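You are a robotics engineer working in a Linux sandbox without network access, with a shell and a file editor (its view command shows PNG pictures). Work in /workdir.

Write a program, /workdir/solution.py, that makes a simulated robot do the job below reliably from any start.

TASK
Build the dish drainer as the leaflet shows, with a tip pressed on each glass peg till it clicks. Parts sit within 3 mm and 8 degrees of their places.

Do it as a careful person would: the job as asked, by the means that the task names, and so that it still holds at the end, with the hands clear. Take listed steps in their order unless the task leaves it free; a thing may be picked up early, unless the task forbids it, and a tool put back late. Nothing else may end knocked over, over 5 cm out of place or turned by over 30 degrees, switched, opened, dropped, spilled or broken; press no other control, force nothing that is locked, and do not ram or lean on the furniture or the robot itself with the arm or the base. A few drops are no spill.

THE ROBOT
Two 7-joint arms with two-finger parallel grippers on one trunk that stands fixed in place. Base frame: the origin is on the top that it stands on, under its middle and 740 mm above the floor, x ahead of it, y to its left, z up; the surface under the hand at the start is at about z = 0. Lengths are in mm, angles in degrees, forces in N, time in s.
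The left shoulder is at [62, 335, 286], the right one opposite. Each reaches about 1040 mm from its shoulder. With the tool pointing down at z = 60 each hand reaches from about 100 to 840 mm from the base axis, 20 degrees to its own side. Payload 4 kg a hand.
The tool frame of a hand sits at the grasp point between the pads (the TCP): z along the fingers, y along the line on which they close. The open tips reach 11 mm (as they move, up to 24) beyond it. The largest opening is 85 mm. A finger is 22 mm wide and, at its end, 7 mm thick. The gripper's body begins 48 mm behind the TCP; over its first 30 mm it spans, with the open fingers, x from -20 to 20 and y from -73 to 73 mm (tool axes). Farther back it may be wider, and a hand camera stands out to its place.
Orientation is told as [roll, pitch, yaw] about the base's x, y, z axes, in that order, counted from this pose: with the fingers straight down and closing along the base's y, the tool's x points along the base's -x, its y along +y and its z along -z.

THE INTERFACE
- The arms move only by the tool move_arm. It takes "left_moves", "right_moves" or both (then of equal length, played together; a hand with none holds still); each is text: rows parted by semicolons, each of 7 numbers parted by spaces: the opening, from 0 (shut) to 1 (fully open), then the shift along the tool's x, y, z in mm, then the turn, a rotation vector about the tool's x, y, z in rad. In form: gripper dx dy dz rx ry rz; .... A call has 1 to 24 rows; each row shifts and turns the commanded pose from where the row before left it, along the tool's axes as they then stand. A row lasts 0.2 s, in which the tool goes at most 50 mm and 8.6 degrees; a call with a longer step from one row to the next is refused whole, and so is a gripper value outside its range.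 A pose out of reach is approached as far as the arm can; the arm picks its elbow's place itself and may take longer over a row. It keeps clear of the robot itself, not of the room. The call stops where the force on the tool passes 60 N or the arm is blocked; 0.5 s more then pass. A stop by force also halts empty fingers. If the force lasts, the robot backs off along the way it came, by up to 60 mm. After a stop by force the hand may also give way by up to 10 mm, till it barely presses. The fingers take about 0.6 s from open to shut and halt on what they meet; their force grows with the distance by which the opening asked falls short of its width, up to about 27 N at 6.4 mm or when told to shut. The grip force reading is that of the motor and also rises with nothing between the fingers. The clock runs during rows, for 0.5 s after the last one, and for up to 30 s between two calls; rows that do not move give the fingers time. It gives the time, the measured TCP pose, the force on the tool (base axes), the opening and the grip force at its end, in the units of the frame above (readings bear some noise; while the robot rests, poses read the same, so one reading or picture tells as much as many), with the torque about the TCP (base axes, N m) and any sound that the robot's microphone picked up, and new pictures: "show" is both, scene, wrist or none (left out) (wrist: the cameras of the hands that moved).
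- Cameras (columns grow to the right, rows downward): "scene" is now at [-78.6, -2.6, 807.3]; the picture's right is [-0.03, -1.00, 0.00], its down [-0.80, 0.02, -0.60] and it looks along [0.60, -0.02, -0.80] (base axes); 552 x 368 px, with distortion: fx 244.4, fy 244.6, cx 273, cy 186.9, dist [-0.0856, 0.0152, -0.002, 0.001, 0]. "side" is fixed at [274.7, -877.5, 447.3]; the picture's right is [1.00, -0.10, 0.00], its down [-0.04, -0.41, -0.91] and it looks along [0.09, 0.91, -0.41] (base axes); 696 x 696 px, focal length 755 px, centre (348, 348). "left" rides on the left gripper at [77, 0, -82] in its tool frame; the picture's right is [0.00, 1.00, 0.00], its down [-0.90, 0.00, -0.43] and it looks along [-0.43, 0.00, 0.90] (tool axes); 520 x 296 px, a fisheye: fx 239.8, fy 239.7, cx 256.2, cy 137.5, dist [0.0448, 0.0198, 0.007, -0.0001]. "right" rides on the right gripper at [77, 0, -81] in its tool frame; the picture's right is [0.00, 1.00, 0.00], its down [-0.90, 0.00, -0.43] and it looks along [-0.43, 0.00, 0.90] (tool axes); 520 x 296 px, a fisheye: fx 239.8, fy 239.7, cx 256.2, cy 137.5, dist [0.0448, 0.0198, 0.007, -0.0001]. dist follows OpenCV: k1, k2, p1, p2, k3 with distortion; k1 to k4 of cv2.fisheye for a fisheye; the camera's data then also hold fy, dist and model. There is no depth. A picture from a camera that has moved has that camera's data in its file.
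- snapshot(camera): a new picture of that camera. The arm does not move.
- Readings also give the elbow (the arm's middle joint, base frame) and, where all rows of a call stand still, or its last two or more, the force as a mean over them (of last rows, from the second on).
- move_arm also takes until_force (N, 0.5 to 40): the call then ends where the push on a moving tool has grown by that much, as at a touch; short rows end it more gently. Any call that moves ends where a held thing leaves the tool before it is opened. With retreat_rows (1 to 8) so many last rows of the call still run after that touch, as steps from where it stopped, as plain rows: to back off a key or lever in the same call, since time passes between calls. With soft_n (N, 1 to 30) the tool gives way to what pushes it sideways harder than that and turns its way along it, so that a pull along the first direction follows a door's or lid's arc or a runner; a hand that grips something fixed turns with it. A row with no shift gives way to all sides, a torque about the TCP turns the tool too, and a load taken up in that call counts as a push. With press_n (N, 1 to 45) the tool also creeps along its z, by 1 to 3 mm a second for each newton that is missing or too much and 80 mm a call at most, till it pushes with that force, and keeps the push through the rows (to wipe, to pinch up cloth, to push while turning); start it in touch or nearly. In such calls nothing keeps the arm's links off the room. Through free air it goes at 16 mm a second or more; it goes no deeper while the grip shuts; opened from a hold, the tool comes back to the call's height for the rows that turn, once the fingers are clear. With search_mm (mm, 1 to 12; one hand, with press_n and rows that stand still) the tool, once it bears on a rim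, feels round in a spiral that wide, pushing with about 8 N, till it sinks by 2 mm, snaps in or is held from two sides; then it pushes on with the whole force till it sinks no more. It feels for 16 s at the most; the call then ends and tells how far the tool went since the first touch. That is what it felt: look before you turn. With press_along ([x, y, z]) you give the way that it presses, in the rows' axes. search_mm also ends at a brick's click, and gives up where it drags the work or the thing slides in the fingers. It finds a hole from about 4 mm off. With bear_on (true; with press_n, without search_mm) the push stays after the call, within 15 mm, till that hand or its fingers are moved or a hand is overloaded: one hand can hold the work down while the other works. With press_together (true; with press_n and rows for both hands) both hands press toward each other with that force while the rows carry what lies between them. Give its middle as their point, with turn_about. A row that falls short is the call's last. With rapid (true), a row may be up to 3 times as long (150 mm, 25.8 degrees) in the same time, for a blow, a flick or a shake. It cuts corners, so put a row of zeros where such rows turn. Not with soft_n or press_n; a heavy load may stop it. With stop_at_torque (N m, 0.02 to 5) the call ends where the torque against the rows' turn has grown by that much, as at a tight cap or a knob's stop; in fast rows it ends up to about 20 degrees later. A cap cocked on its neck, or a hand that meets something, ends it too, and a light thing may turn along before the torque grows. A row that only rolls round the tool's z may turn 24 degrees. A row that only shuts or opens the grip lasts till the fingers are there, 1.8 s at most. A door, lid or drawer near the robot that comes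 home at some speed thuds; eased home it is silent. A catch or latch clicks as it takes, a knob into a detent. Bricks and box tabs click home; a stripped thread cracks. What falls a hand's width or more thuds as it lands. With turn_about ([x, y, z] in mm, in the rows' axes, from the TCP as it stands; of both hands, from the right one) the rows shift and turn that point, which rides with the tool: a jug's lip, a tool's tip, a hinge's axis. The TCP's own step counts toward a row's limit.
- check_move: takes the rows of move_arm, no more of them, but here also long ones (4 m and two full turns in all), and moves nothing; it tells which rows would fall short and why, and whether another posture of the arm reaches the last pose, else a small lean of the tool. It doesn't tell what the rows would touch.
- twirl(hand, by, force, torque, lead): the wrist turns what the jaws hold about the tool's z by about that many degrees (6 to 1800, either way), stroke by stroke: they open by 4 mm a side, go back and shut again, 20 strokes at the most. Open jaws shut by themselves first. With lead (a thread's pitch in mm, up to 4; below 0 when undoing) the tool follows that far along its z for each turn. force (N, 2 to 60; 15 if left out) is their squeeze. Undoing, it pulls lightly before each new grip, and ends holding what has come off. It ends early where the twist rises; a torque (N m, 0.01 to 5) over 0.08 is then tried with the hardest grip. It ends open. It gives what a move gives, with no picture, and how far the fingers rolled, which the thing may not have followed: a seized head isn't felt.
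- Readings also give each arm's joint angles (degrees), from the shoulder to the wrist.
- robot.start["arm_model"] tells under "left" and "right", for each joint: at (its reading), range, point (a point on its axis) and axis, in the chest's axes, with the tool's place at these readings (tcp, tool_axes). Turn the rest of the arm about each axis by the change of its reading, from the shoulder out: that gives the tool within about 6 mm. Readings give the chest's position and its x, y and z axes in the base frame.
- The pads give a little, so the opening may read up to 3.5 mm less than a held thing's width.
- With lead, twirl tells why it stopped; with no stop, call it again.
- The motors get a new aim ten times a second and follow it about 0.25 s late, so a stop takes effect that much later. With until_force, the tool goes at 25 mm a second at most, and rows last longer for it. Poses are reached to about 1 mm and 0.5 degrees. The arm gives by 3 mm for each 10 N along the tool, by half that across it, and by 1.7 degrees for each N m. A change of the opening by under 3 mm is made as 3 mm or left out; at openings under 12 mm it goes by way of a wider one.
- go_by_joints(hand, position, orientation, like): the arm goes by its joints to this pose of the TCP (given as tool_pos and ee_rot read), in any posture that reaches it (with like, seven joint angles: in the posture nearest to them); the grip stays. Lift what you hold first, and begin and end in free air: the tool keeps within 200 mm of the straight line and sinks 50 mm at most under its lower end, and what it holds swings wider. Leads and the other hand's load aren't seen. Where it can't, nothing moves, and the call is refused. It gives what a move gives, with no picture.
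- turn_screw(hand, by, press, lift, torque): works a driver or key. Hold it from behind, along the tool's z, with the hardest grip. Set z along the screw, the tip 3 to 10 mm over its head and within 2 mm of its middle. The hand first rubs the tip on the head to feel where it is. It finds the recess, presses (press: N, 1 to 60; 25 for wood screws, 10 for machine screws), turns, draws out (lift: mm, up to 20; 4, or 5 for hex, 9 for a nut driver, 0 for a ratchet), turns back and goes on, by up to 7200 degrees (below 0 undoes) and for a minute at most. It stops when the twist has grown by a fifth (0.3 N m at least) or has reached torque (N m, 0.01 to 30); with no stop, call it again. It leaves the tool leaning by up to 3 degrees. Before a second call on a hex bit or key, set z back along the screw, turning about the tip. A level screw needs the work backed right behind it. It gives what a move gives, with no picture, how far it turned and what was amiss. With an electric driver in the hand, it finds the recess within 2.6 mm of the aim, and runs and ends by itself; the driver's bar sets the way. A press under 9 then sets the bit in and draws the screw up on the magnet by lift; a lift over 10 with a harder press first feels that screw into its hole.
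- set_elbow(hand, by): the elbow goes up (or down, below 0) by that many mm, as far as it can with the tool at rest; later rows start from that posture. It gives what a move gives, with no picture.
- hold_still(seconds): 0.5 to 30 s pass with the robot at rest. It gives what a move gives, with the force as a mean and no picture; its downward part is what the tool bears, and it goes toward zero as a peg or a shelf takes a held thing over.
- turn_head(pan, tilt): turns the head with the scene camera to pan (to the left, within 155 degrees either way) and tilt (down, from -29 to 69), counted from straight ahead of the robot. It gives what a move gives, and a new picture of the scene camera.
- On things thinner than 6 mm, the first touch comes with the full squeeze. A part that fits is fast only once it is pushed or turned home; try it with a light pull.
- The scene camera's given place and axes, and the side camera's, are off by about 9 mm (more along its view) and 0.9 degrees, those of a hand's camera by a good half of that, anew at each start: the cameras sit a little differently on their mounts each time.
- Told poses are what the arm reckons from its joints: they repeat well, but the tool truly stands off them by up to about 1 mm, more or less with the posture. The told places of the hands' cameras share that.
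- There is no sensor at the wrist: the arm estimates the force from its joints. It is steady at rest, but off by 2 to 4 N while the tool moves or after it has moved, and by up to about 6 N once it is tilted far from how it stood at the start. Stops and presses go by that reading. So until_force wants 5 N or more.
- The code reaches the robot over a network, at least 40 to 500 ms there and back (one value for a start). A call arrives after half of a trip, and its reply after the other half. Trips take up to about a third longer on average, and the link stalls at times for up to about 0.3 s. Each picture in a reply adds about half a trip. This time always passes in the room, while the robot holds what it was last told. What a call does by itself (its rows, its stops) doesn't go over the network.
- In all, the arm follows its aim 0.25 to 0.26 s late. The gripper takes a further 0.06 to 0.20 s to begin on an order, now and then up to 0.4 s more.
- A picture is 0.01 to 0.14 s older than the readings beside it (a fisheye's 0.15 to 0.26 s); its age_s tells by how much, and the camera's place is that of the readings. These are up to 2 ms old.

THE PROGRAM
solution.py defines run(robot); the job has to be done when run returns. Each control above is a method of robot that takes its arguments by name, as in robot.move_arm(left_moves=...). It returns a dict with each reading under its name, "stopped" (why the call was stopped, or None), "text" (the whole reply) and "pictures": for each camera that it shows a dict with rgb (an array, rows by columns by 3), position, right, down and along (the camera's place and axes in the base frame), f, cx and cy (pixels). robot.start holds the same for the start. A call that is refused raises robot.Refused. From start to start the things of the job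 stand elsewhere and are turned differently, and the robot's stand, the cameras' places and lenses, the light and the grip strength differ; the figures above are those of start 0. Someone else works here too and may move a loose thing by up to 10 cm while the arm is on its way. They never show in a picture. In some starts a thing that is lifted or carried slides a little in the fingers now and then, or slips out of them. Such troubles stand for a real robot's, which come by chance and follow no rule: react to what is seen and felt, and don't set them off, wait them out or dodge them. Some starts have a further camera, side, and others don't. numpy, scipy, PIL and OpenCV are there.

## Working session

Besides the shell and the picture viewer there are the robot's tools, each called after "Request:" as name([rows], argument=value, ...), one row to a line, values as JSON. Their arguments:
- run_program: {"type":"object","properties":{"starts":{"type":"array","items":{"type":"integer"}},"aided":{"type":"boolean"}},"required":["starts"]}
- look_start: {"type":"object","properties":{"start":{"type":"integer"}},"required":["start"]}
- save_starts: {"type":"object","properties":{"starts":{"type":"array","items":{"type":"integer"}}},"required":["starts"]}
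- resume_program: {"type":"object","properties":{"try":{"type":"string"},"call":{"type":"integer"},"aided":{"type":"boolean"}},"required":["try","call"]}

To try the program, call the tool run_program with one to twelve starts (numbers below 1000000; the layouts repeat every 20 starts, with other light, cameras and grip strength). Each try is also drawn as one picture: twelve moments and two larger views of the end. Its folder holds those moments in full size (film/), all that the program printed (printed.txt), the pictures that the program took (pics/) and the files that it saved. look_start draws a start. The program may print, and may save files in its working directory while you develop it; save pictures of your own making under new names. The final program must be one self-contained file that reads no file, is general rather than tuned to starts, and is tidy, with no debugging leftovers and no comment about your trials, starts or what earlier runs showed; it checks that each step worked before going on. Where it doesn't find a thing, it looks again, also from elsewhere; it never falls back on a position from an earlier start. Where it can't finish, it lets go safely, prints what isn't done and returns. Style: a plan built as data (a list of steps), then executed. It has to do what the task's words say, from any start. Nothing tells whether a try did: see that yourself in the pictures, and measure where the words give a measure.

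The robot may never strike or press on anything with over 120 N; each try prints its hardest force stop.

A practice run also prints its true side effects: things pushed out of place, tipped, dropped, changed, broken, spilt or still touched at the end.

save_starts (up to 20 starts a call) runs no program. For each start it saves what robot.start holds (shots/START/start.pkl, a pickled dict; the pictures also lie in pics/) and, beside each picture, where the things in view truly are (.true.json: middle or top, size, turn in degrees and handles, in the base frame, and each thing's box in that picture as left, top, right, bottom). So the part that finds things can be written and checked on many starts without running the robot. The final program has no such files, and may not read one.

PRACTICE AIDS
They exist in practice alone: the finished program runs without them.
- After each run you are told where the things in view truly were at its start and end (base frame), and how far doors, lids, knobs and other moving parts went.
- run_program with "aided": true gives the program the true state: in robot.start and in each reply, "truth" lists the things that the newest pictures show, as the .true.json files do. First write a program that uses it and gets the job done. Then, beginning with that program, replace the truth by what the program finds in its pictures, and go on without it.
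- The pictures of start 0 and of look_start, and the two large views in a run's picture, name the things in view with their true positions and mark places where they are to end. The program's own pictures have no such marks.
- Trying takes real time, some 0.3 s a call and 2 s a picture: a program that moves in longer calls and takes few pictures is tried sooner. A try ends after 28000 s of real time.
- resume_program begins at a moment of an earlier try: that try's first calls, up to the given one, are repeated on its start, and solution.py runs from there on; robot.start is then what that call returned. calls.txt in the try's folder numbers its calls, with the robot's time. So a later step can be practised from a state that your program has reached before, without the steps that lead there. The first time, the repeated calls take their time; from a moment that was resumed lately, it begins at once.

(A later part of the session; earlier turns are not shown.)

```bash
cd /workdir && cat src/c_vision.py src/d_arm.py
```

```text
# ---------------------------------------------------------------- pictures and model fitting


class Frame:
    """A pose that is being estimated, with what was expected of it (spreads in mm and degrees, own axes)."""

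    def __init__(self, T, mm=1.0, degrees=1.0):
        self.T, self.expected = T.copy(), T.copy()
        self.spread = np.r_[np.ones(3) * mm, np.radians(np.ones(3) * degrees)]


def chained(frames):
    T = np.eye(4)
    for frame in frames:
        T = T @ frame.T
    return T


Body = namedtuple("Body", "model chain")


class View:
    """A picture with its lens. The chain leads from the base to the camera; robot: the bodies of it in view."""

    def __init__(self, picture, chain, robot):
        self.chain, self.robot = chain, robot
        self.rgb = np.ascontiguousarray(picture["rgb"])
        self.smooth = cv2.GaussianBlur(self.rgb.astype(np.float32), (0, 0), 0.6)
        self.focal = np.array([picture["f"], picture.get("fy", picture["f"])])
        self.middle = np.array([picture["cx"], picture["cy"]])
        self.dist = np.array(picture.get("dist", np.zeros(5)), float)
        self.fisheye = picture.get("model") == "fisheye"
        self.size = np.array(self.rgb.shape[1::-1])

    @property
    def T(self):
        return chained(self.chain)

    def bent(self, xy):
        """The lens's distortion of ideal picture coordinates."""
        r2, k = (xy ** 2).sum(-1, keepdims=True), self.dist
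        if self.fisheye:
            return xy * (1 + r2 * (k[0] + r2 * (k[1] + r2 * (k[2] + r2 * k[3]))))
        r2 = np.minimum(r2, 3.0)
        return (xy * (1 + r2 * (k[0] + r2 * (k[1] + r2 * k[4])))
                + 2 * xy * (xy * k[[3, 2]]).sum(-1, keepdims=True) + r2 * k[[3, 2]])

    def pixels(self, points):
        p = carry(inverse(self.T), points)
        if self.fisheye:
            off = np.linalg.norm(p[..., :2], axis=-1, keepdims=True) + 1e-9
            xy = p[..., :2] / off * np.arctan2(off, p[..., 2:])
        else:
            xy = p[..., :2] / np.maximum(p[..., 2:], 1e-3)
        return self.bent(xy) * self.focal + self.middle

    def rays(self, pixels):
        target = (np.asarray(pixels, float) - self.middle) / self.focal
        xy = target.copy()
        for _ in range(12):
            xy += 0.8 * (target - self.bent(xy))
        if self.fisheye:
            angle = np.linalg.norm(xy, axis=-1, keepdims=True) + 1e-9
            local = np.concatenate([xy * np.sin(angle) / angle, np.cos(angle)], -1)
        else:
            local = unit(np.concatenate([xy, np.ones_like(xy[..., :1])], -1))
        return local @ self.T[:3, :3].T

    def on_level(self, pixels, z):
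        """Where the rays through these pixels meet a level plane."""
        rays, eye = self.rays(pixels), self.T[:3, 3]
        return eye + rays * (z - eye[2]) / np.minimum(rays[..., 2:], -1e-3)

    def inside(self, pixels, margin=3):
        return ((pixels >= margin) & (pixels <= self.size - 1 - margin)).all(-1)

    def colours(self, pixels):
        flat = pixels.reshape(-1, 2).astype(np.float32)
        flat = np.pad(flat, ((0, 256 - len(flat) % 256), (0, 0))).reshape(-1, 256, 2)
        found = cv2.remap(self.smooth, flat, None, cv2.INTER_CUBIC, borderMode=cv2.BORDER_REPLICATE)
        return found.reshape(-1, 3)[:pixels.size // 2].reshape(*pixels.shape[:-1], 3)


def placed(bodies):
    return Model.joined([body.model.at(chained(body.chain)) for body in bodies])


def expected_colours(scene, eye, rays):
    _, index, normal = scene.cast(eye, rays)
    colour = np.where(index[:, None] < 0, np.nan, scene.colour[index])
    return colour * (0.68 + 0.32 * normal[:, 2:].clip(0, 1))


# Shadows make brightness a poor guide, so colours are compared with most of it taken out.
SHADING = np.eye(3) - 0.65 / 3


class Edges:
    """The edges that a body should show in a view, each with the change of colour across it."""

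    def __init__(self, view, body, scene, spacing=3.0):
        self.view, self.body = view, body
        T, eye = chained(body.chain), view.T[:3, 3]
        points, tangents = body.model.at(T).outline(eye, spacing / view.focal[0])
        pixels = view.pixels(points)
        keep = view.inside(pixels)
        points, tangents, pixels = points[keep], tangents[keep], pixels[keep]
        keep = scene.cast(eye, unit(points - eye))[0] > np.linalg.norm(points - eye, axis=1) - 0.5
        points, tangents, pixels = points[keep], tangents[keep], pixels[keep]
        normals = unit(view.pixels(points + 0.1 * tangents) - pixels)[:, ::-1] * (1, -1)
        sides = view.rays(np.vstack([pixels + d * normals for d in (-1.8, -0.4, 0.4, 1.8)]))
        colours = expected_colours(scene, eye, sides).reshape(4, -1, 3)
        step, wide_step = colours[2] - colours[1], colours[3] - colours[0]
        keep = (np.linalg.norm(step, axis=1) > 28) & ((unit(step) * wide_step).sum(1) > 22)
        self.local = carry(inverse(T), points[keep])
        self.normals, self.change = normals[keep], unit(step[keep] @ SHADING)
        self.found, self.weight = pixels[keep], np.zeros(keep.sum())

    def points(self):
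        return carry(chained(self.body.chain), self.local)

    def search(self, reach):
        """Finds each edge in the picture, within so many pixels of its expected place."""
        pixels = self.view.pixels(self.points())
        offsets = np.arange(-reach - 1, reach + 1.01, 0.5)
        profile = self.view.colours(pixels[:, None] + offsets[:, None] * self.normals[:, None])
        slope = (profile[:, 2:] - profile[:, :-2]) @ SHADING
        fitting = np.einsum("nkc,nc->nk", slope, self.change)
        fitting *= fitting > 0.45 * np.linalg.norm(slope, axis=2)
        before, middle, after = fitting[:, :-2], fitting[:, 1:-1], fitting[:, 2:]
        offsets = offsets[2:-2]
        peaks = middle * ((middle >= before) & (middle > after))
        k = (np.sqrt(peaks) * np.exp(-0.5 * (offsets / reach) ** 2)).argmax(1)
        row = np.arange(len(k))
        bend = before[row, k] - 2 * middle[row, k] + after[row, k] - 1e-6
        fine = (0.25 * (before[row, k] - after[row, k]) / bend).clip(-0.25, 0.25)
        self.found = pixels + (offsets[k] + fine)[:, None] * self.normals
        self.weight = ((peaks[row, k] - 1) / 4).clip(0, 1)

    def errors(self):
        return ((self.view.pixels(self.points()) - self.found) * self.normals).sum(1)

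    def slopes(self, free):
        """How each error changes with each free frame's six numbers."""
        points = self.points()
        moved = self.view.pixels(points[:, None] + 0.01 * np.eye(3)) - self.view.pixels(points)[:, None]
        by_point = np.einsum("nkp,np->nk", moved, self.normals) / 0.01
        result = np.zeros((len(points), len(free), 6))
        for chain, sign in ((self.body.chain, 1), (self.view.chain, -1)):
            for depth, frame in enumerate(chain):
                if frame in free:
                    T = chained(chain[:depth + 1])
                    result[:, free.index(frame)] += sign * np.hstack(
                        [by_point @ T[:3, :3], np.cross(points - T[:3, 3], by_point) @ T[:3, :3]])
        return result.reshape(len(points), 6 * len(free))

    def confirmed(self, within=1.0):
        return (self.weight > 0.15) & (abs(self.errors()) < within)


Sight = namedtuple("Sight", "view bodies others")
EDGE_NOISE = 0.7


def fit(sights, free, reaches=(6, 3, 2), spacing=3.0):
    """Moves the free frames till the bodies' edges lie on those in the pictures. Returns the edges."""
    precision = np.concatenate([1 / frame.spread ** 2 for frame in free])
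    for reach in reaches:
        groups = []
        for sight in sights:
            scene = placed(sight.bodies + sight.others)
            groups += [Edges(sight.view, body, scene, spacing) for body in sight.bodies]
        for edges in groups:
            edges.search(reach)
        slopes = np.vstack([edges.slopes(free) for edges in groups])
        errors = np.concatenate([edges.errors() for edges in groups])
        weight = np.concatenate([edges.weight for edges in groups]) / EDGE_NOISE ** 2
        strayed = np.concatenate([twist_of(inverse(frame.expected) @ frame.T) for frame in free])
        step = np.zeros(len(precision))
        for scale in np.geomspace(reach / 2, max(0.45, reach / 6), 6):
            trust = weight / (1 + ((errors + slopes @ step) / scale) ** 2)
            step = -np.linalg.solve(slopes.T @ (slopes * trust[:, None]) + np.diag(precision),
                                    slopes.T @ (trust * errors) + precision * strayed)
        for frame, twist in zip(free, step.reshape(-1, 6)):
            frame.T = frame.T @ from_twist(twist)
    return groups


def agreement(groups, within=1.0):
    """The share of the expected edges that the pictures confirm."""
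    confirmed = np.concatenate([edges.confirmed(within) for edges in groups])
    return confirmed.sum() / max(len(confirmed), 12)
# ---------------------------------------------------------------- the arms

HAND_DOWN = pose(axes=np.diag([-1.0, 1, -1]))
STILL = np.zeros((2, 6))
ENDLESS = np.array([True, False, True, False, True, False, True])


class Kinematics:
    """One arm's joints (radians), for choosing postures and foreseeing joint moves."""

    def __init__(self, told, chest):
        self.points = carry(chest, told["point"])
        self.axes = unit(np.array(told["axis"]) @ chest[:3, :3].T)
        self.zero = np.radians(told["at"])
        self.limits = np.radians(told["range"])
        x, _, z = np.array(told["tool_axes"], float)
        self.tool = chest @ pose(told["tcp"], axes_along(z, x))
        self.foot = self.points[0] * (1, 1, 0)
        self.sense = np.sign(self.axes[0, 2])

    def forward(self, joints):
        """For each posture: the joints' points and axes, and the tool's pose."""
        n = len(joints)
        turns = Rotation.from_rotvec(((joints - self.zero)[..., None] * self.axes).reshape(-1, 3))
        turns = turns.as_matrix().reshape(n, 7, 3, 3)
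        R, p = np.tile(np.eye(3), (n, 1, 1)), np.zeros((n, 3))
        points, axes = np.empty((n, 7, 3)), np.empty((n, 7, 3))
        for k in range(7):
            points[:, k], axes[:, k] = R @ self.points[k] + p, R @ self.axes[k]
            R = R @ turns[:, k]
            p = points[:, k] - R @ self.points[k]
        tools = np.tile(np.eye(4), (n, 1, 1))
        tools[:, :3, :3], tools[:, :3, 3] = R @ self.tool[:3, :3], R @ self.tool[:3, 3] + p
        return points, axes, tools

    def strain(self, joints):
        """How awkward each posture is, and the slope of that."""
        half = (self.limits[:, 1] - self.limits[:, 0]) / 2
        used = ((joints - self.limits.mean(1)) / half).clip(-1.05, 1.05)
        sideways = np.array([0, 0, 0.25, 0, 0.04, 0, 0.02])
        return (used ** 10 + sideways * joints ** 2).sum(1), 10 * used ** 9 / half + 2 * sideways * joints

    def solve(self, targets, seeds, ease=0.0, rounds=24):
        """The postures near the seeds that reach the targets, and which of them do so inside the limits."""
        joints = np.array(seeds, float)
        for k in range(rounds):
            points, axes, tools = self.forward(joints)
            miss = np.hstack([(targets[:, :3, 3] - tools[:, :3, 3]) / 400,
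                              Rotation.from_matrix(targets[:, :3, :3] @ tools[:, :3, :3].swapaxes(1, 2)).as_rotvec()])
            J = np.concatenate([np.cross(axes, tools[:, None, :3, 3] - points) / 400, axes], 2).swapaxes(1, 2)
            wish = (-ease * self.strain(joints)[1]).clip(-0.3, 0.3) * (k < rounds - 5)
            rest = miss[..., None] - J @ wish[..., None]
            step = wish + (J.swapaxes(1, 2) @ np.linalg.solve(J @ J.swapaxes(1, 2) + 0.002 * np.eye(6), rest))[..., 0]
            joints += step / np.maximum(1, abs(step).max(1, keepdims=True) / 0.5)
            if ease:
                joints = np.where(ENDLESS, (joints + np.pi) % (2 * np.pi) - np.pi, joints)
        margin = np.radians([10, 6, 10, 4, 10, 5, 10])
        inside = ((joints > self.limits[:, 0] + margin) & (joints < self.limits[:, 1] - margin)).all(1)
        return joints, inside & (np.linalg.norm(miss, axis=1) < 0.004) & (joints[:, 3] > np.radians(18))

    def seeds(self, target):
        wrist = carry(target, (0, 0, -310)) - self.foot
        bearing = self.sense * np.arctan2(wrist[1], wrist[0])
        return [[bearing + 0.6 * elbow, 0.5, elbow, 1.6, -0.4 * elbow, 1.1, roll]
                for elbow in (-0.9, 0, 0.9) for roll in (-1.6, 1.6)]

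    def link_balls(self, points):
        """The upper arm and the forearm as balls."""
        along = np.vstack([np.linspace(points[1], points[3], 8)[2:], np.linspace(points[3], points[5], 7)[1:]])
        return np.column_stack([along, np.full(len(along), 56.0)])

    def column(self):
        return Model.of([rod(self.foot, self.foot + 170 * Z, 47, UNKNOWN),
                         rod(self.foot + 170 * Z, self.foot + 335 * Z, 60, UNKNOWN)])


def twists_between(start, end, step):
    """A straight move as rows of at most this length."""
    distance, angle = gap_between(start, end)
    count = int(max(distance / step, angle / 7) + 1)
    spin = twist_of(inverse(start) @ end)[3:] / count
    axes = [start[:3, :3] @ cv2.Rodrigues(k * spin)[0] for k in range(count)]
    return [np.r_[(end - start)[:3, 3] @ R / count, spin] for R in axes]


class Setback(Exception):
    """An action did not go as planned."""


class Slipped(Setback):
    """The thing in hand has left the fingers."""


class Arm:
    """One arm's readings and plain moves. Poses are true ones: told ones, set right by what the camera saw."""

    def __init__(self, rig, name):
        self.rig, self.name = rig, name
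        start = rig.reading
        chest = pose(start["chest position"], Rotation.from_matrix(np.transpose(start["chest axes"])).as_matrix())
        self.kin = Kinematics(start["arm_model"][name], chest)
        self.asked = min(self.opening, FULL_OPENING)
        self.error, self.steady = np.eye(4), self.told
        self.mount = None
        self.load, self.job, self.held_width, self.clicked = None, None, None, False

    def read(self, what):
        return self.rig.reading[f"{self.name}_{what}"]

    @property
    def told(self):
        turned = Rotation.from_euler("xyz", self.read("ee_rot"), degrees=True).as_matrix()
        return pose(self.read("tool_pos"), turned) @ HAND_DOWN

    @property
    def T(self):
        return self.error @ self.told

    @property
    def aim(self):
        """The tool's pose without the jitter of its joints; moves are counted from here."""
        return self.error @ self.steady

    @property
    def joints(self):
        return np.radians(self.read("joint angles"))

    @property
    def opening(self):
        return self.read("gripper_width")

    @property
    def push(self):
        """The upward force on the tool."""
        return self.read("contact_force")[2]

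    def play(self, twists, **options):
        """One call of rows, each a shift and a turn of the tool. Returns why it was stopped, if it was."""
        rows = "; ".join(" ".join(f"{value:.5f}" for value in (self.asked / FULL_OPENING, *twist)) for twist in twists)
        self.rig.call("move_arm", **{f"{self.name}_moves": rows}, **options)
        heard = self.rig.reading["text"].partition("heard:")[2].partition("\n")[0]
        self.clicked |= "snap" in heard or "click" in heard
        due = self.steady
        for twist in twists:
            due = due @ from_twist(twist)
        self.steady = self.told
        if np.any(twists):
            jitter = (self.steady - due)[:3, 3]
            self.steady[:3, 3] -= 0.7 * jitter * (abs(jitter) < 1.2)
        else:
            self.steady[:3, 3] = due[:3, 3]
        return self.rig.reading["stopped"]

    def glide(self, *poses, step=40.0, **options):
        """Straight through the poses. Returns why the move was stopped, if it was."""
        legs = zip((self.aim, *poses), poses, np.broadcast_to(step, len(poses)))
        twists = [twist for leg in legs for twist in twists_between(*leg)]
        for k in range(0, len(twists), 24):
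            stopped = self.play(twists[k:k + 24], **options)
            if stopped:
                return stopped
        return None

    def grip(self, opening):
        self.asked = float(np.clip(opening, 0, FULL_OPENING))
        self.play(STILL)

    def check_load(self):
        left = "left the tool" in (self.rig.reading.get("stopped") or "")
        if self.load and (left or self.opening < max(self.held_width - 2.5, self.held_width / 2)):
            raise Slipped(f"the {self.load.kind.name} slipped out of the {self.name} hand")

    def swing(self, joints, T):
        """By the joints to this pose, in this posture."""
        told = inverse(self.error) @ T @ HAND_DOWN
        self.rig.call("go_by_joints", hand=self.name, position=told[:3, 3].tolist(), like=np.degrees(joints).tolist(),
                      orientation=Rotation.from_matrix(told[:3, :3]).as_euler("xyz", degrees=True).tolist())
        self.steady = self.told
        return self.rig.reading["stopped"]

    def look(self):
        """A view from the hand's camera; its chain is the tool's frame and the camera's mount."""
        self.play(STILL, show="wrist")
        pictures = self.rig.reading["pictures"]
        picture = pictures.get(self.name) or self.rig.robot.snapshot(camera=self.name)["pictures"][self.name]
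        if self.mount is None:
            self.mount = Frame(inverse(self.told) @ camera_pose(picture), (4, 4, 8), 0.6)
        tool = Frame(self.T, 0.4, 0.08)
        robot = [Body(finger_model(self.opening), [tool]), Body(hand_mask(self.opening), [tool]),
                 Body(Model.joined([self.kin.column(), self.rig.other(self).solids()]), [])]
        if self.load:
            robot.append(Body(self.load.kind.model, [tool] + self.load.chain))
        return View(picture, [tool, self.mount], robot)

    def adopt(self, view):
        """Takes over where the newest view shows the tool to be."""
        self.error = view.chain[0].T @ inverse(self.told)

    def balls(self):
        points, _, _ = self.kin.forward(self.joints[None])
        return np.vstack([self.kin.link_balls(points[0]), balls_at(self.T, np.vstack(hand_balls(self.opening)))])

    def solids(self):
        return Model.joined([as_solids(self.balls()), self.kin.column()])


def camera_pose(picture):
    return pose(picture["position"], axes_along(picture["along"], picture["right"]))


class Rig:
    """The robot and its newest readings."""

    def __init__(self, robot):
        self.robot, self.reading = robot, robot.start
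        self.arms = [Arm(self, "left"), Arm(self, "right")]

    def call(self, control, **arguments):
        try:
            self.reading = getattr(self.robot, control)(**arguments)
        except self.robot.Refused as refusal:
            raise Setback(f"{control} was refused: {refusal}") from None

    def other(self, arm):
        return self.arms[arm is self.arms[0]]

    def head_view(self, pan, tilt):
        self.call("turn_head", pan=pan, tilt=tilt)
        picture = self.reading["pictures"]["scene"]
        return View(picture, [Frame(camera_pose(picture), 12, 1.5)], [Body(arm.solids(), []) for arm in self.arms])
```

```bash
cd /workdir && cat src/e_scene.py
```

```text
# ---------------------------------------------------------------- what is where

SKY = np.array([0, 0, 1e5])
CLOSE, IN_RANGE, IN_SIGHT = 230.0, 400.0, 560.0
PRESENT, CLEAR_LEAD = 0.5, 0.25
Hint = namedtuple("Hint", "spot colour weight")


def hinged(T, about, mm, degrees):
    """A chain of frames for a pose, whose first frame is free about another pose."""
    return [Frame(about, mm, degrees), Frame(inverse(about) @ T)]


def ground_under(points, solids):
    """The height of the topmost solid at each point's place."""
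    rays = unit(points * (1, 1, 0) - SKY)
    return (SKY[2] + solids.cast(SKY, rays)[0] * rays[:, 2]).clip(0, 130)


def settled(kind, rest, T, solids):
    """The pose in which a part comes to lie on the solids near this one, on that side, leaning if it must."""
    middle, heading = carry(T, kind.middle), T[:3, :3] @ rest[0, :3]
    T = pose(middle, axes_along(Z, heading)) @ rest
    points = carry(T, kind.hull) - middle
    core = carry(T, kind.hull.clip(kind.hull.min(0) + 2.5, kind.hull.max(0) - 2.5))
    need = ground_under(core, solids) - (points + middle)[:, 2]
    lean = (-0.3, 0.3) if kind.size > 50 else (0, 0)
    lift, a, b = linprog([1, 0, 0], -np.column_stack([np.ones(len(points)), points[:, :2]]), -need,
                         bounds=[(None, None), lean, lean]).x
    return shift(*middle + lift * Z) @ from_twist([0, 0, 0, b, -a, 0]) @ shift(*-middle) @ T


def level_grid(xs, ys, z, step):
    return np.stack(np.meshgrid(np.arange(*xs, step), np.arange(*ys, step), [z], indexing="ij"), -1)[:, :, 0] * 1.0


def match_kit(view, hiding, step=6):
    """The kit's rough pose from its look from above, and how well that matches."""
    def signs(rgb):
        rgb = rgb + 8.0
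        return np.float32(np.stack([2 * np.log(rgb[..., 2] / rgb[..., 0]).clip(-0.7, 0.3),
                                    np.log(rgb.mean(-1)).clip(4.3, 6)], -1))

    spots = level_grid((-210, 150), (-460, 460), TRAY_FLOOR, step)
    pattern = signs(expected_colours(Model.joined([KIT, TABLE]), SKY, unit(spots - SKY).reshape(-1, 3)))
    pattern = ((pattern - pattern.mean(0)) / pattern.std(0)).reshape(*spots.shape[:2], 2)
    area, eye = level_grid((-300, 1000), (-1000, 1000), TRAY_FLOOR, step), view.T[:3, 3]
    pixels = view.pixels(area)
    shown = view.inside(pixels) & (hiding.cast(eye, unit(area - eye).reshape(-1, 3))[1] < 0).reshape(area.shape[:2])
    seen = signs(view.colours(pixels))
    seen = np.float32((seen - seen[shown].mean(0)) / seen[shown].std(0) * shown[..., None])
    found = []
    for yaw in range(-45, 46, 3):
        cells = np.float32((carry(turn(Z, yaw), area) - area[0, 0]) / step)
        scores = cv2.matchTemplate(cv2.remap(seen, cells[..., 1], cells[..., 0], cv2.INTER_LINEAR), pattern, cv2.TM_CCORR)
        place = area[np.unravel_index(scores.argmax(), scores.shape)] - spots[0, 0]
        found.append((scores.max(), turn(Z, yaw) @ shift(*place)))
    return max(found, key=lambda pair: pair[0])[1]


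class Part:
    """One part. Its chain ends in its pose, and the first frame tells how freely that may be set right.
    Its lead tells by how much this pose has beaten others in the views so far."""

    def __init__(self, kind, chain, seen_from=0.0, standing=False, slot=None):
        self.kind, self.chain, self.seen_from, self.standing, self.slot = kind, chain, seen_from, standing, slot
        self.lead, self.inspected, self.fast, self.home = float(standing), False, False, False

    @classmethod
    def lying(cls, kind, T, seen_from=np.inf, play=1):
        lean = 0.5 * play
        return cls(kind, hinged(T, shift(*carry(T, kind.middle)), (8, 8, 0.3 * play), (lean, lean, 15)), seen_from)

    @classmethod
    def in_stand(cls, kind, T):
        degrees = {PEG: (1, 1, 0.1), HOOP: (2.5, 0.3, 0.5), DIVIDER: (0.4, 2, 1.5)}[kind]
        return cls(kind, hinged(T, T, (1.5, 1.5, 0.3), degrees), standing=True)

    @classmethod
    def in_slot(cls, slot, T, play=0.2):
        degrees = {PEG: 1, TIP: 1.5, HOOP: (2.5, 0.3, 0.3), DIVIDER: (0.5, 1.5, 1)}.get(slot.kind, 0.3)
        aside = 2 if slot.clicks else 0.5
        return cls(slot.kind, hinged(T, T, (aside, aside, play), np.multiply(degrees, max(play / 2, 1))), standing=True, slot=slot)

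    @classmethod
    def held(cls, kind, T, grasp, play=1):
        """A part between the fingers; its chain starts at the tool."""
        pinch = shift(z=finger_end(grasp.width) - 10)
        swing = 1.5 * (min(play, 1) if kind is TIP else play)
        return cls(kind, hinged(T, pinch, (1.2 * play, 0.3, 0.7 * play), (grasp.play, swing, 0.5)))

    @property
    def T(self):
        return chained(self.chain)

    @property
    def middle(self):
        return carry(self.T, self.kind.middle)

    @property
    def body(self):
        return Body(self.kind.model, self.chain)

    def lies_at(self, T, mm, degrees):
        return (np.linalg.norm(self.middle - carry(T, self.kind.middle)) < mm
                and gap_between(self.kind.nearest(self.T, T), T)[1] < degrees)


class Scene:
    """The kit, the parts, and whatever else was seen on the table."""

    def __init__(self, rig):
        self.rig, self.kit, self.parts = rig, None, []
        self.clutter, self.hints, self.misses, self.lost_near = np.zeros((0, 4)), [], [], None

    def forget(self, part):
        self.parts.remove(part)
        self.lost_near = part.middle

    def loose(self, kind=None):
        return [part for part in self.parts if part.slot is None and kind in (None, part.kind)]

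    def missing(self):
        """The kinds of which not all parts are accounted for."""
        known = [part.kind for part in self.parts + [arm.load for arm in self.rig.arms if arm.load]]
        return [kind for kind in KINDS if known.count(kind) < kind.count]

    def stocked(self, kinds=KINDS):
        """The parts that come in stands, as they are when none has been taken."""
        return [Part.in_stand(kind, self.kit.T @ shift(*xy, MAT_TOP)) for kind in kinds for xy in STANDS.get(kind, ())]

    def vacant(self, parts):
        """Those of these parts in whose place none stands yet."""
        return [part for part in parts
                if not any(other.kind is part.kind and other.lies_at(part.T, 15, 30) for other in self.parts)]

    def niches(self, kind):
        """A part of this kind for each vacant stand or slot that it may have dropped into."""
        return self.vacant(self.stocked([kind]) + [Part.in_slot(slot, self.goal(slot), 3) for slot in PLAN
                                                   if slot.kind is kind and all(map(self.fitted, slot.hosts))])

    def supports(self, without=()):
        """What a part can lie on."""
        return Model.joined([KIT.at(self.kit.T), TABLE.at(self.kit.T)] + [
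            part.kind.model.at(part.T) for part in self.parts if part.slot and part not in without])

    def obstacles(self, without=(), apart_from=None):
        return Model.joined(
            [KIT.at(self.kit.T), TABLE.at(self.kit.T), ROOM.at(self.kit.T), TRUNK]
            + ([as_solids(self.clutter)] if len(self.clutter) else [])
            + [arm.kin.column() for arm in self.rig.arms if arm is not apart_from]
            + [part.kind.model.at(part.T) for part in self.parts if part not in without])

    def sight(self, view, bodies):
        """These bodies in a view, with all else that it shows."""
        others = [Body(model, [self.kit]) for model in (TRAY, BOARD, TABLE, ROOM)] + [Body(TRUNK, [])]
        others += [part.body for part in self.parts] + view.robot
        return Sight(view, bodies, [other for other in others if not any(
            other.model is body.model and other.chain[-1:] == body.chain[-1:] for body in bodies)])

    def refine(self, part, views, reaches=(5, 3, 2)):
        return fit([self.sight(view, [part.body]) for view in views], part.chain[:1], reaches, 2.0)

    def locate(self, view, hosts=()):
        """Sets right where a view was taken from, by the tray and its rails, and how these parts stand in it."""
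        rails = [part for part in self.parts if part.home and part.kind is RAIL and part not in hosts]
        bodies = [Body(UNFENCED_TRAY, [self.kit])] + [part.body for part in (*hosts, *rails)]
        fit([self.sight(view, bodies)], view.chain[:1] + [host.chain[0] for host in hosts], (6, 3, 2), 2.0)

    def shown(self, view, part, points):
        """Which of these points of a part nothing else hides from a view."""
        eye = view.T[:3, 3]
        distance = placed(self.sight(view, [part.body]).others).cast(eye, unit(points - eye))[0]
        return view.inside(view.pixels(points), 1) & (distance > np.linalg.norm(points - eye, axis=1) - 4)

    def visible(self, view, part):
        return self.shown(view, part, carry(part.T, part.kind.hull)).mean()

    def check_pot(self, view):
        """Gives up the pot's place if a view, however far or partial, shows other colours there."""
        for part in self.loose(POT):
            points = part.middle + 0.65 * (carry(part.T, POT.skin[:, :3]) - part.middle)
            red, green, _ = view.colours(view.pixels(points)).T
            if np.mean(self.shown(view, part, points) & (green + 3 < 1.05 * red)) > 0.22:
                self.forget(part)

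    def misfit(self, part, views):
        """How far, in mm and degrees, the views show a part to be from its seat; None if they do not show it."""
        goal = self.goal(part.slot)
        for start in (part.T, goal @ shift(z=part.slot.depth / 2), goal @ shift(z=part.slot.depth)):
            trial = Part.in_slot(part.slot, start, 4)
            trial.chain[-1] = part.chain[-1]
            if agreement(self.refine(trial, views), 1.2) > PRESENT:
                part.chain[0] = trial.chain[0]
                off = twist_of(inverse(goal) @ part.kind.nearest(part.T, goal))
                return carry(from_twist(off), part.kind.foot)[:, 2].max(), np.degrees(np.hypot(*off[3:5]))
        return None

    def confirm(self, part, view, least=PRESENT):
        """Fits a part to the view if that shows it where it is thought to be."""
        before = part.chain[0].T
        if agreement(self.refine(part, [view]), 1.2) > least:
            return True
        part.chain[0].T = before
        return False

    def fitted(self, name):
        return next((part for part in self.parts if part.slot and part.slot.name == name), None)

    def goal(self, slot):
        """Where a slot's part belongs, going by the tray and by the parts that take it."""
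        T = self.kit.T @ slot.place
        if not slot.hosts:
            return T
        hosts, points = [self.fitted(name) for name in slot.hosts], carry(T, slot.kind.hull)
        due = [self.kit.T @ host.slot.place for host in hosts]
        moved = np.array([carry(host.kind.nearest(host.T, D) @ inverse(D), points) for host, D in zip(hosts, due)])
        nearest = np.argmin([host.kind.model.at(D).clearance(points) for host, D in zip(hosts, due)], 0)
        moved = moved[nearest, np.arange(len(points))]
        spin = Rotation.align_vectors(moved - moved.mean(0), points - points.mean(0))[0].as_matrix()
        return pose(moved.mean(0), spin) @ shift(*-points.mean(0)) @ T

    def update(self, view, study=None):
        """Checks the parts that lie about against a view, and finds missing ones. Doubtful ones are studied afresh."""
        self.check_pot(view)
        for part in self.loose():
            distance, before = np.linalg.norm(part.middle - view.T[:3, 3]), part.chain[0].T
            if part is not study and (part.standing or distance > IN_RANGE or self.visible(view, part) < 0.75):
                continue
            if not self.confirm(part, view):
                self.forget(part)
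            elif not part.standing and (part is study or part.lead < CLEAR_LEAD and distance < CLOSE):
                self.restudy(part, view)
            elif distance > part.seen_from > 0:
                part.chain[0].T = before
        for kind in self.missing():
            for part in self.niches(kind):
                if (kind in self.missing() and np.linalg.norm(part.middle - view.T[:3, 3]) < IN_RANGE
                        and self.visible(view, part) > 0.45 and self.confirm(part, view, 0.65)):
                    self.parts.append(part)
        if self.missing():
            self.discover(view)

    def restudy(self, part, view):
        """Weighs a part's pose against the other ways in which it might lie there."""
        self.parts.remove(part)
        ground = Ground(view, placed(self.sight(view, []).others))
        evidence = ground.evidence(part.kind.colour)
        around = cv2.dilate(np.uint8(ground.silhouette(part.kind, part.T)), np.ones((21, 21)))
        patch = ground.largest_patch(evidence * around)[0]
        part.seen_from = np.linalg.norm(part.middle - view.T[:3, 3])
        self.parts.append(patch is not None and self.explain(Matcher(ground, evidence, patch), [part.kind], part) or part)

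    def discover(self, view):
        """Adds the parts that explain the view's stray patches of colour; notes patches that want a better look."""
        ground = Ground(view, placed(self.sight(view, []).others))
        self.note_clutter(ground)
        for colour in (TEAL, BAMBOO, CREAM):
            evidence = ground.evidence(colour)
            for _ in range(8 if colour == TEAL else 4):
                kinds = [kind for kind in self.missing() if kind.colour == colour]
                patch, area, spot = ground.largest_patch(evidence) if kinds else (None, 0, None)
                if area < (70 if colour == TEAL else 450):
                    break
                kinds = [kind for kind in kinds if area < 1.5 * kind.size ** 2]
                in_range = np.linalg.norm(spot - view.T[:3, 3]) < IN_RANGE
                part = in_range and self.explain(Matcher(ground, evidence, patch), kinds)
                if part:
                    self.parts.append(part)
                    patch = cv2.dilate(np.uint8(ground.silhouette(part.kind, part.T)), np.ones((5, 5))) > 0
                elif kinds:
                    self.hints.append(Hint(spot, colour, min(area / 200 if colour == TEAL else area / 2000, 1)))
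                evidence[patch] = 0

    def candidates(self, matcher, kinds):
        """Parts fitted to a patch in the ways that its outline suggests."""
        supports = self.supports()
        guesses = [(score, kind, rest, T) for kind in kinds for rest in kind.rests
                   for score, T in matcher.guesses(kind, rest, supports)]
        guesses.sort(key=lambda guess: -guess[0])
        for rank, (score, kind, rest, T) in enumerate(guesses[:8]):
            if score < max(0.65 * guesses[0][0], 0.25 * matcher.evidence[matcher.patch].sum()):
                return
            if self.visible(matcher.view, Part(kind, [Frame(T)])) > 0.7:
                yield self.lay(kind, rest, T, matcher.view, supports)
            elif rank == 0:
                return

    def explain(self, matcher, kinds, former=None):
        """The part that best accounts for a patch, or None. One that was there before has a head start."""
        tried = []
        for part in [former] * bool(former) + list(self.candidates(matcher, kinds)):
            hits = self.refine(part, [matcher.view], (2,))[0].confirmed()
            likeness = matcher.likeness(part)
            if part is former or hits.sum() > PRESENT * max(len(hits), 12) and likeness > 0:
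                tried.append((part, likeness, hits))
        if not tried:
            return None
        many = min(max(len(hits) for *_, hits in tried) + 1, 120)
        first = tried[0][0]
        weight = min(1, (CLOSE / first.seen_from) ** 2) * self.visible(matcher.view, first) ** 3
        ratings = {part: weight * (likeness + 0.4 * (2 * hits.sum() - len(hits)) / many)
                   + (min(former.lead, CLEAR_LEAD) if former and part.lies_at(former.T, 5, 25) else 0)
                   for part, likeness, hits in tried}
        best = max(ratings, key=ratings.get)
        rivals = [rating for part, rating in ratings.items() if not (part.kind is best.kind and part.lies_at(best.T, 5, 25))]
        best.inspected = bool(former) and former.inspected
        best.lead = ratings[best] - max(rivals + [0.5 * weight])
        return best

    def lay(self, kind, rest, T, view, supports):
        """Fits a part that lies on the supports, or else on something unknown."""
        distance = np.linalg.norm(carry(T, kind.middle) - view.T[:3, 3])
        for reaches in ((6, 4), (2,)):
            part = Part.lying(kind, settled(kind, rest, T, supports), distance)
            hits, T = self.refine(part, [view], reaches)[0].confirmed(), part.T
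        if hits.sum() < 0.8 * len(hits):
            propped = Part.lying(kind, T, distance, play=12)
            gain = self.refine(propped, [view], (8, 5, 3, 2))[0].confirmed().sum() - hits.sum()
            if gain > 0.15 * len(hits) + 10 and supports.clearance(carry(propped.T, kind.hull)).min() > -2.5:
                return propped
        return part

    def note_clutter(self, ground):
        """Things that are no part of the kit, told by their red, become obstacles."""
        row, column = np.nonzero(ground.shrunk(ground.evidence(RED) > 0, 3))
        if len(row):
            spots = ground.view.on_level(np.column_stack([column, row]), 16)
            self.clutter = np.pad(thinned(np.vstack([self.clutter[:, :3], spots]), 25), ((0, 0), (0, 1)), constant_values=20)


class Ground:
    """The parts of a view that should show the bare tray, board or table, and what else they show."""

    def __init__(self, view, scene):
        self.view = view
        pixels = np.stack(np.meshgrid(*(np.arange(1, n + 2, 3) for n in view.size)), -1)
        distance, index, _ = scene.cast(view.T[:3, 3], view.rays(pixels).reshape(-1, 3))
        self.distance, index = (cv2.resize(np.float32(layer.reshape(pixels.shape[:2])), None, fx=3, fy=3,
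                                           interpolation=cv2.INTER_NEAREST)[:view.size[1], :view.size[0]]
                                for layer in (distance, index))
        tray, kit = len(TRAY.kind), len(KIT.kind)
        self.open = self.shrunk((index >= 0) & (index <= kit), 5) & (self.distance < IN_SIGHT)
        self.tray, self.rim = (~self.shrunk(~where, 5) for where in ((index >= 0) & (index < tray), index == tray))
        self.mat, self.table = index == tray + 1, ~self.shrunk(index != kit, 5)
        self.red, self.green, self.blue = np.log(view.smooth + 6).transpose(2, 0, 1)

    @staticmethod
    def shrunk(mask, size):
        return cv2.erode(np.uint8(mask), np.ones((size, size))) > 0

    @staticmethod
    def excess(values, where, usual, spread):
        """By how much the values stand out from those round about on a surface."""
        level = usual
        for limit in (4 * spread, spread):
            weight = np.float32(where & (abs(values - level) < limit))
            total, count = (cv2.blur(cv2.blur(layer, (45, 45)), (45, 45)) for layer in (values * weight, weight))
            level = (total + 0.01 * usual) / (count + 0.01)
        return values - level

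    def drilled(self):
        """Above zero round small dark holes on the table, by which a rail shows where its colour does not."""
        ring = cv2.circle(np.zeros((13, 13), np.uint8), (6, 6), 6, 1)
        holes = (cv2.erode(self.green, ring) - self.green > 0.45) & self.table & self.open
        if not holes.any():
            return -1.0
        radius = int(9 * self.view.focal[0] / np.median(self.distance[holes]))
        disc = cv2.getStructuringElement(cv2.MORPH_ELLIPSE, (2 * radius + 1,) * 2)
        return np.where(cv2.erode(cv2.dilate(np.uint8(holes), disc, iterations=3), disc, iterations=2), 0.03, -1.0)

    def evidence(self, colour):
        """For each pixel, from -1 to 1, whether it has this colour; 0 where the view cannot tell."""
        yellow = self.green - self.blue
        if colour == TEAL:
            score = (self.green - self.red - 0.17) / 0.1
            beside = ~self.shrunk(~self.shrunk(score > 1, 4), 17)
            score = np.maximum(score, np.where(beside, (np.median(self.green) - 1.25 - self.green) / 0.15, -1))
        elif colour == RED:
            score = np.minimum(self.red - self.green - 0.6, self.red - cv2.blur(self.red, (15, 15)) + 0.4) / 0.1
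        else:
            over_wood = self.excess(yellow, self.table & self.open, 0.36, 0.06)
            if colour == BAMBOO:
                score = np.where(self.table, np.maximum(over_wood - 0.075, self.drilled()), yellow - 0.33) / 0.04
                score = np.minimum(score, (self.red - self.green) / 0.05) * ~self.rim
            else:
                usual = np.median(self.green[self.mat]) if self.mat.any() else 5.0
                over_mat = self.excess(self.green, self.mat, usual, 0.12)
                score = np.where(self.table, (-over_wood - 0.14) / 0.04, (over_mat - 0.18) / 0.08)
                score = np.minimum(score, (self.red - self.green + 0.1) / 0.05) * ~self.tray
        return np.float32(score.clip(-1, 1) * self.open)

    def silhouette(self, kind, T):
        return outline_mask(self.view.pixels(carry(T, kind.tinted)), self.open.shape) > 0

    def largest_patch(self, evidence):
        """The largest patch that speaks for a colour: its pixels, its area in square mm and its place."""
        solid = cv2.morphologyEx(np.uint8(evidence > 0), cv2.MORPH_OPEN, np.ones((4, 4)))
        count, labels = cv2.connectedComponents(cv2.dilate(solid, np.ones((3, 3))) | cv2.dilate(solid, np.ones((15, 15))) & self.rim)
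        labels = labels * solid
        scale = np.where(solid, self.distance / self.view.focal[0], 0)
        areas = np.bincount(labels.ravel(), scale.ravel() ** 2, count)
        if count < 2:
            return None, 0, None
        patch = labels == areas.argmax()
        return patch, areas.max(), self.view.on_level(np.argwhere(patch).mean(0)[::-1], 30)


def outline_mask(pixels, shape):
    corners = cv2.convexHull(np.int32(np.round(16 * pixels)))
    return cv2.fillConvexPoly(np.zeros(shape, np.float32), corners, 1.0, shift=4)


class Matcher:
    """Slides a part's silhouette over a patch of colour."""

    def __init__(self, ground, evidence, patch):
        self.ground, self.view, self.evidence, self.patch = ground, ground.view, evidence, patch
        pixels = np.argwhere(patch)[:, ::-1]
        self.centre, self.span = pixels.mean(0), np.ptp(pixels, axis=0).max()

    def likeness(self, part):
        """How much of the patch a part accounts for, by its colour and by light that falls mostly from above."""
        covered = self.ground.silhouette(part.kind, part.T) & self.ground.open
        model = part.kind.model.at(part.T)
        distance, index, normal = model.cast(self.view.T[:3, 3], self.view.rays(np.argwhere(covered)[:, ::-1]))
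        shown = distance < self.ground.distance[covered] + 3
        if shown.sum() < 20:
            return 0.0
        tone = model.colour[index[shown], 1] / part.kind.colour[1]
        terms = np.column_stack([tone, tone[:, None] * normal[shown], tone < 0.4])
        light = np.array([0.4, 0, 0, 0.6, 0])
        seen = self.view.smooth[covered][shown, 1]
        seen = seen / max(np.median(seen / np.maximum(terms @ light, 0.05)), 1)
        light += np.linalg.solve(terms.T @ terms + len(terms) * np.diag([0.03] * 4 + [0.01]), terms.T @ (seen - terms @ light))
        misfit = np.minimum(((seen - terms @ light) / 0.2) ** 2, 1)
        return (np.where(tone < 0.4, 1, self.evidence[covered][shown]) - misfit).sum() / self.patch.sum()

    def guesses(self, kind, rest, supports):
        """The best places for a part that lies this way, each with its score."""
        tinted = carry(rest, kind.tinted)
        middle = (tinted.min(0) + tinted.max(0)) / 2
        height = middle[2] - carry(rest, kind.hull)[:, 2].min()
        level = height + MAT_TOP
        for _ in range(2):
            level = height + min(ground_under(self.view.on_level(self.centre[None], level), supports)[0], 45)
        spot = self.view.on_level(self.centre, level)
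        if self.patch.sum() < 0.3 * self.ground.silhouette(kind, shift(*spot - middle) @ rest).sum():
            return []
        stride = max(1, int(np.ptp(tinted, axis=0).min() * self.view.focal[0] / np.linalg.norm(spot - self.view.T[:3, 3]) / 7))
        coarse, play = cv2.blur(self.evidence, (stride, stride)), self.span // (3 * stride) + 3

        def match(yaw):
            T = shift(*spot) @ turn(Z, yaw) @ shift(*-middle) @ rest
            cells = self.view.pixels(carry(T, kind.tinted)) / stride
            low = np.floor(cells.min(0))
            size = np.int32(cells.max(0) - low) + 2
            window = np.stack(np.meshgrid(*(np.arange(-play, n + play) for n in size)), -1) + low
            scores = cv2.matchTemplate(cv2.remap(coarse, np.float32(window * stride), None, cv2.INTER_NEAREST),
                                       outline_mask(cells - low, size[::-1]), cv2.TM_CCORR)
            slid = (np.array(np.unravel_index(scores.argmax(), scores.shape))[::-1] - play) * stride
            return scores.max() * stride ** 2, yaw, shift(*self.view.on_level(self.centre + slid, level) - spot) @ T

        on_axis = abs(rest[2, 2]) > 0.9
        if on_axis and kind.round:
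            return [match(0)[::2]]
        best = max(match(yaw) for yaw in range(0, 180 if on_axis else 360, 20))
        for step in (10, 5, 2.5, 1.25)[:4 if kind.size > 50 else 1]:
            best = max(best, match(best[1] - step), match(best[1] + step))
        others = () if on_axis else (180,) if kind.size > 50 else range(60, 360, 60)
        return [best[::2]] + [match(best[1] + more)[::2] for more in others]
```

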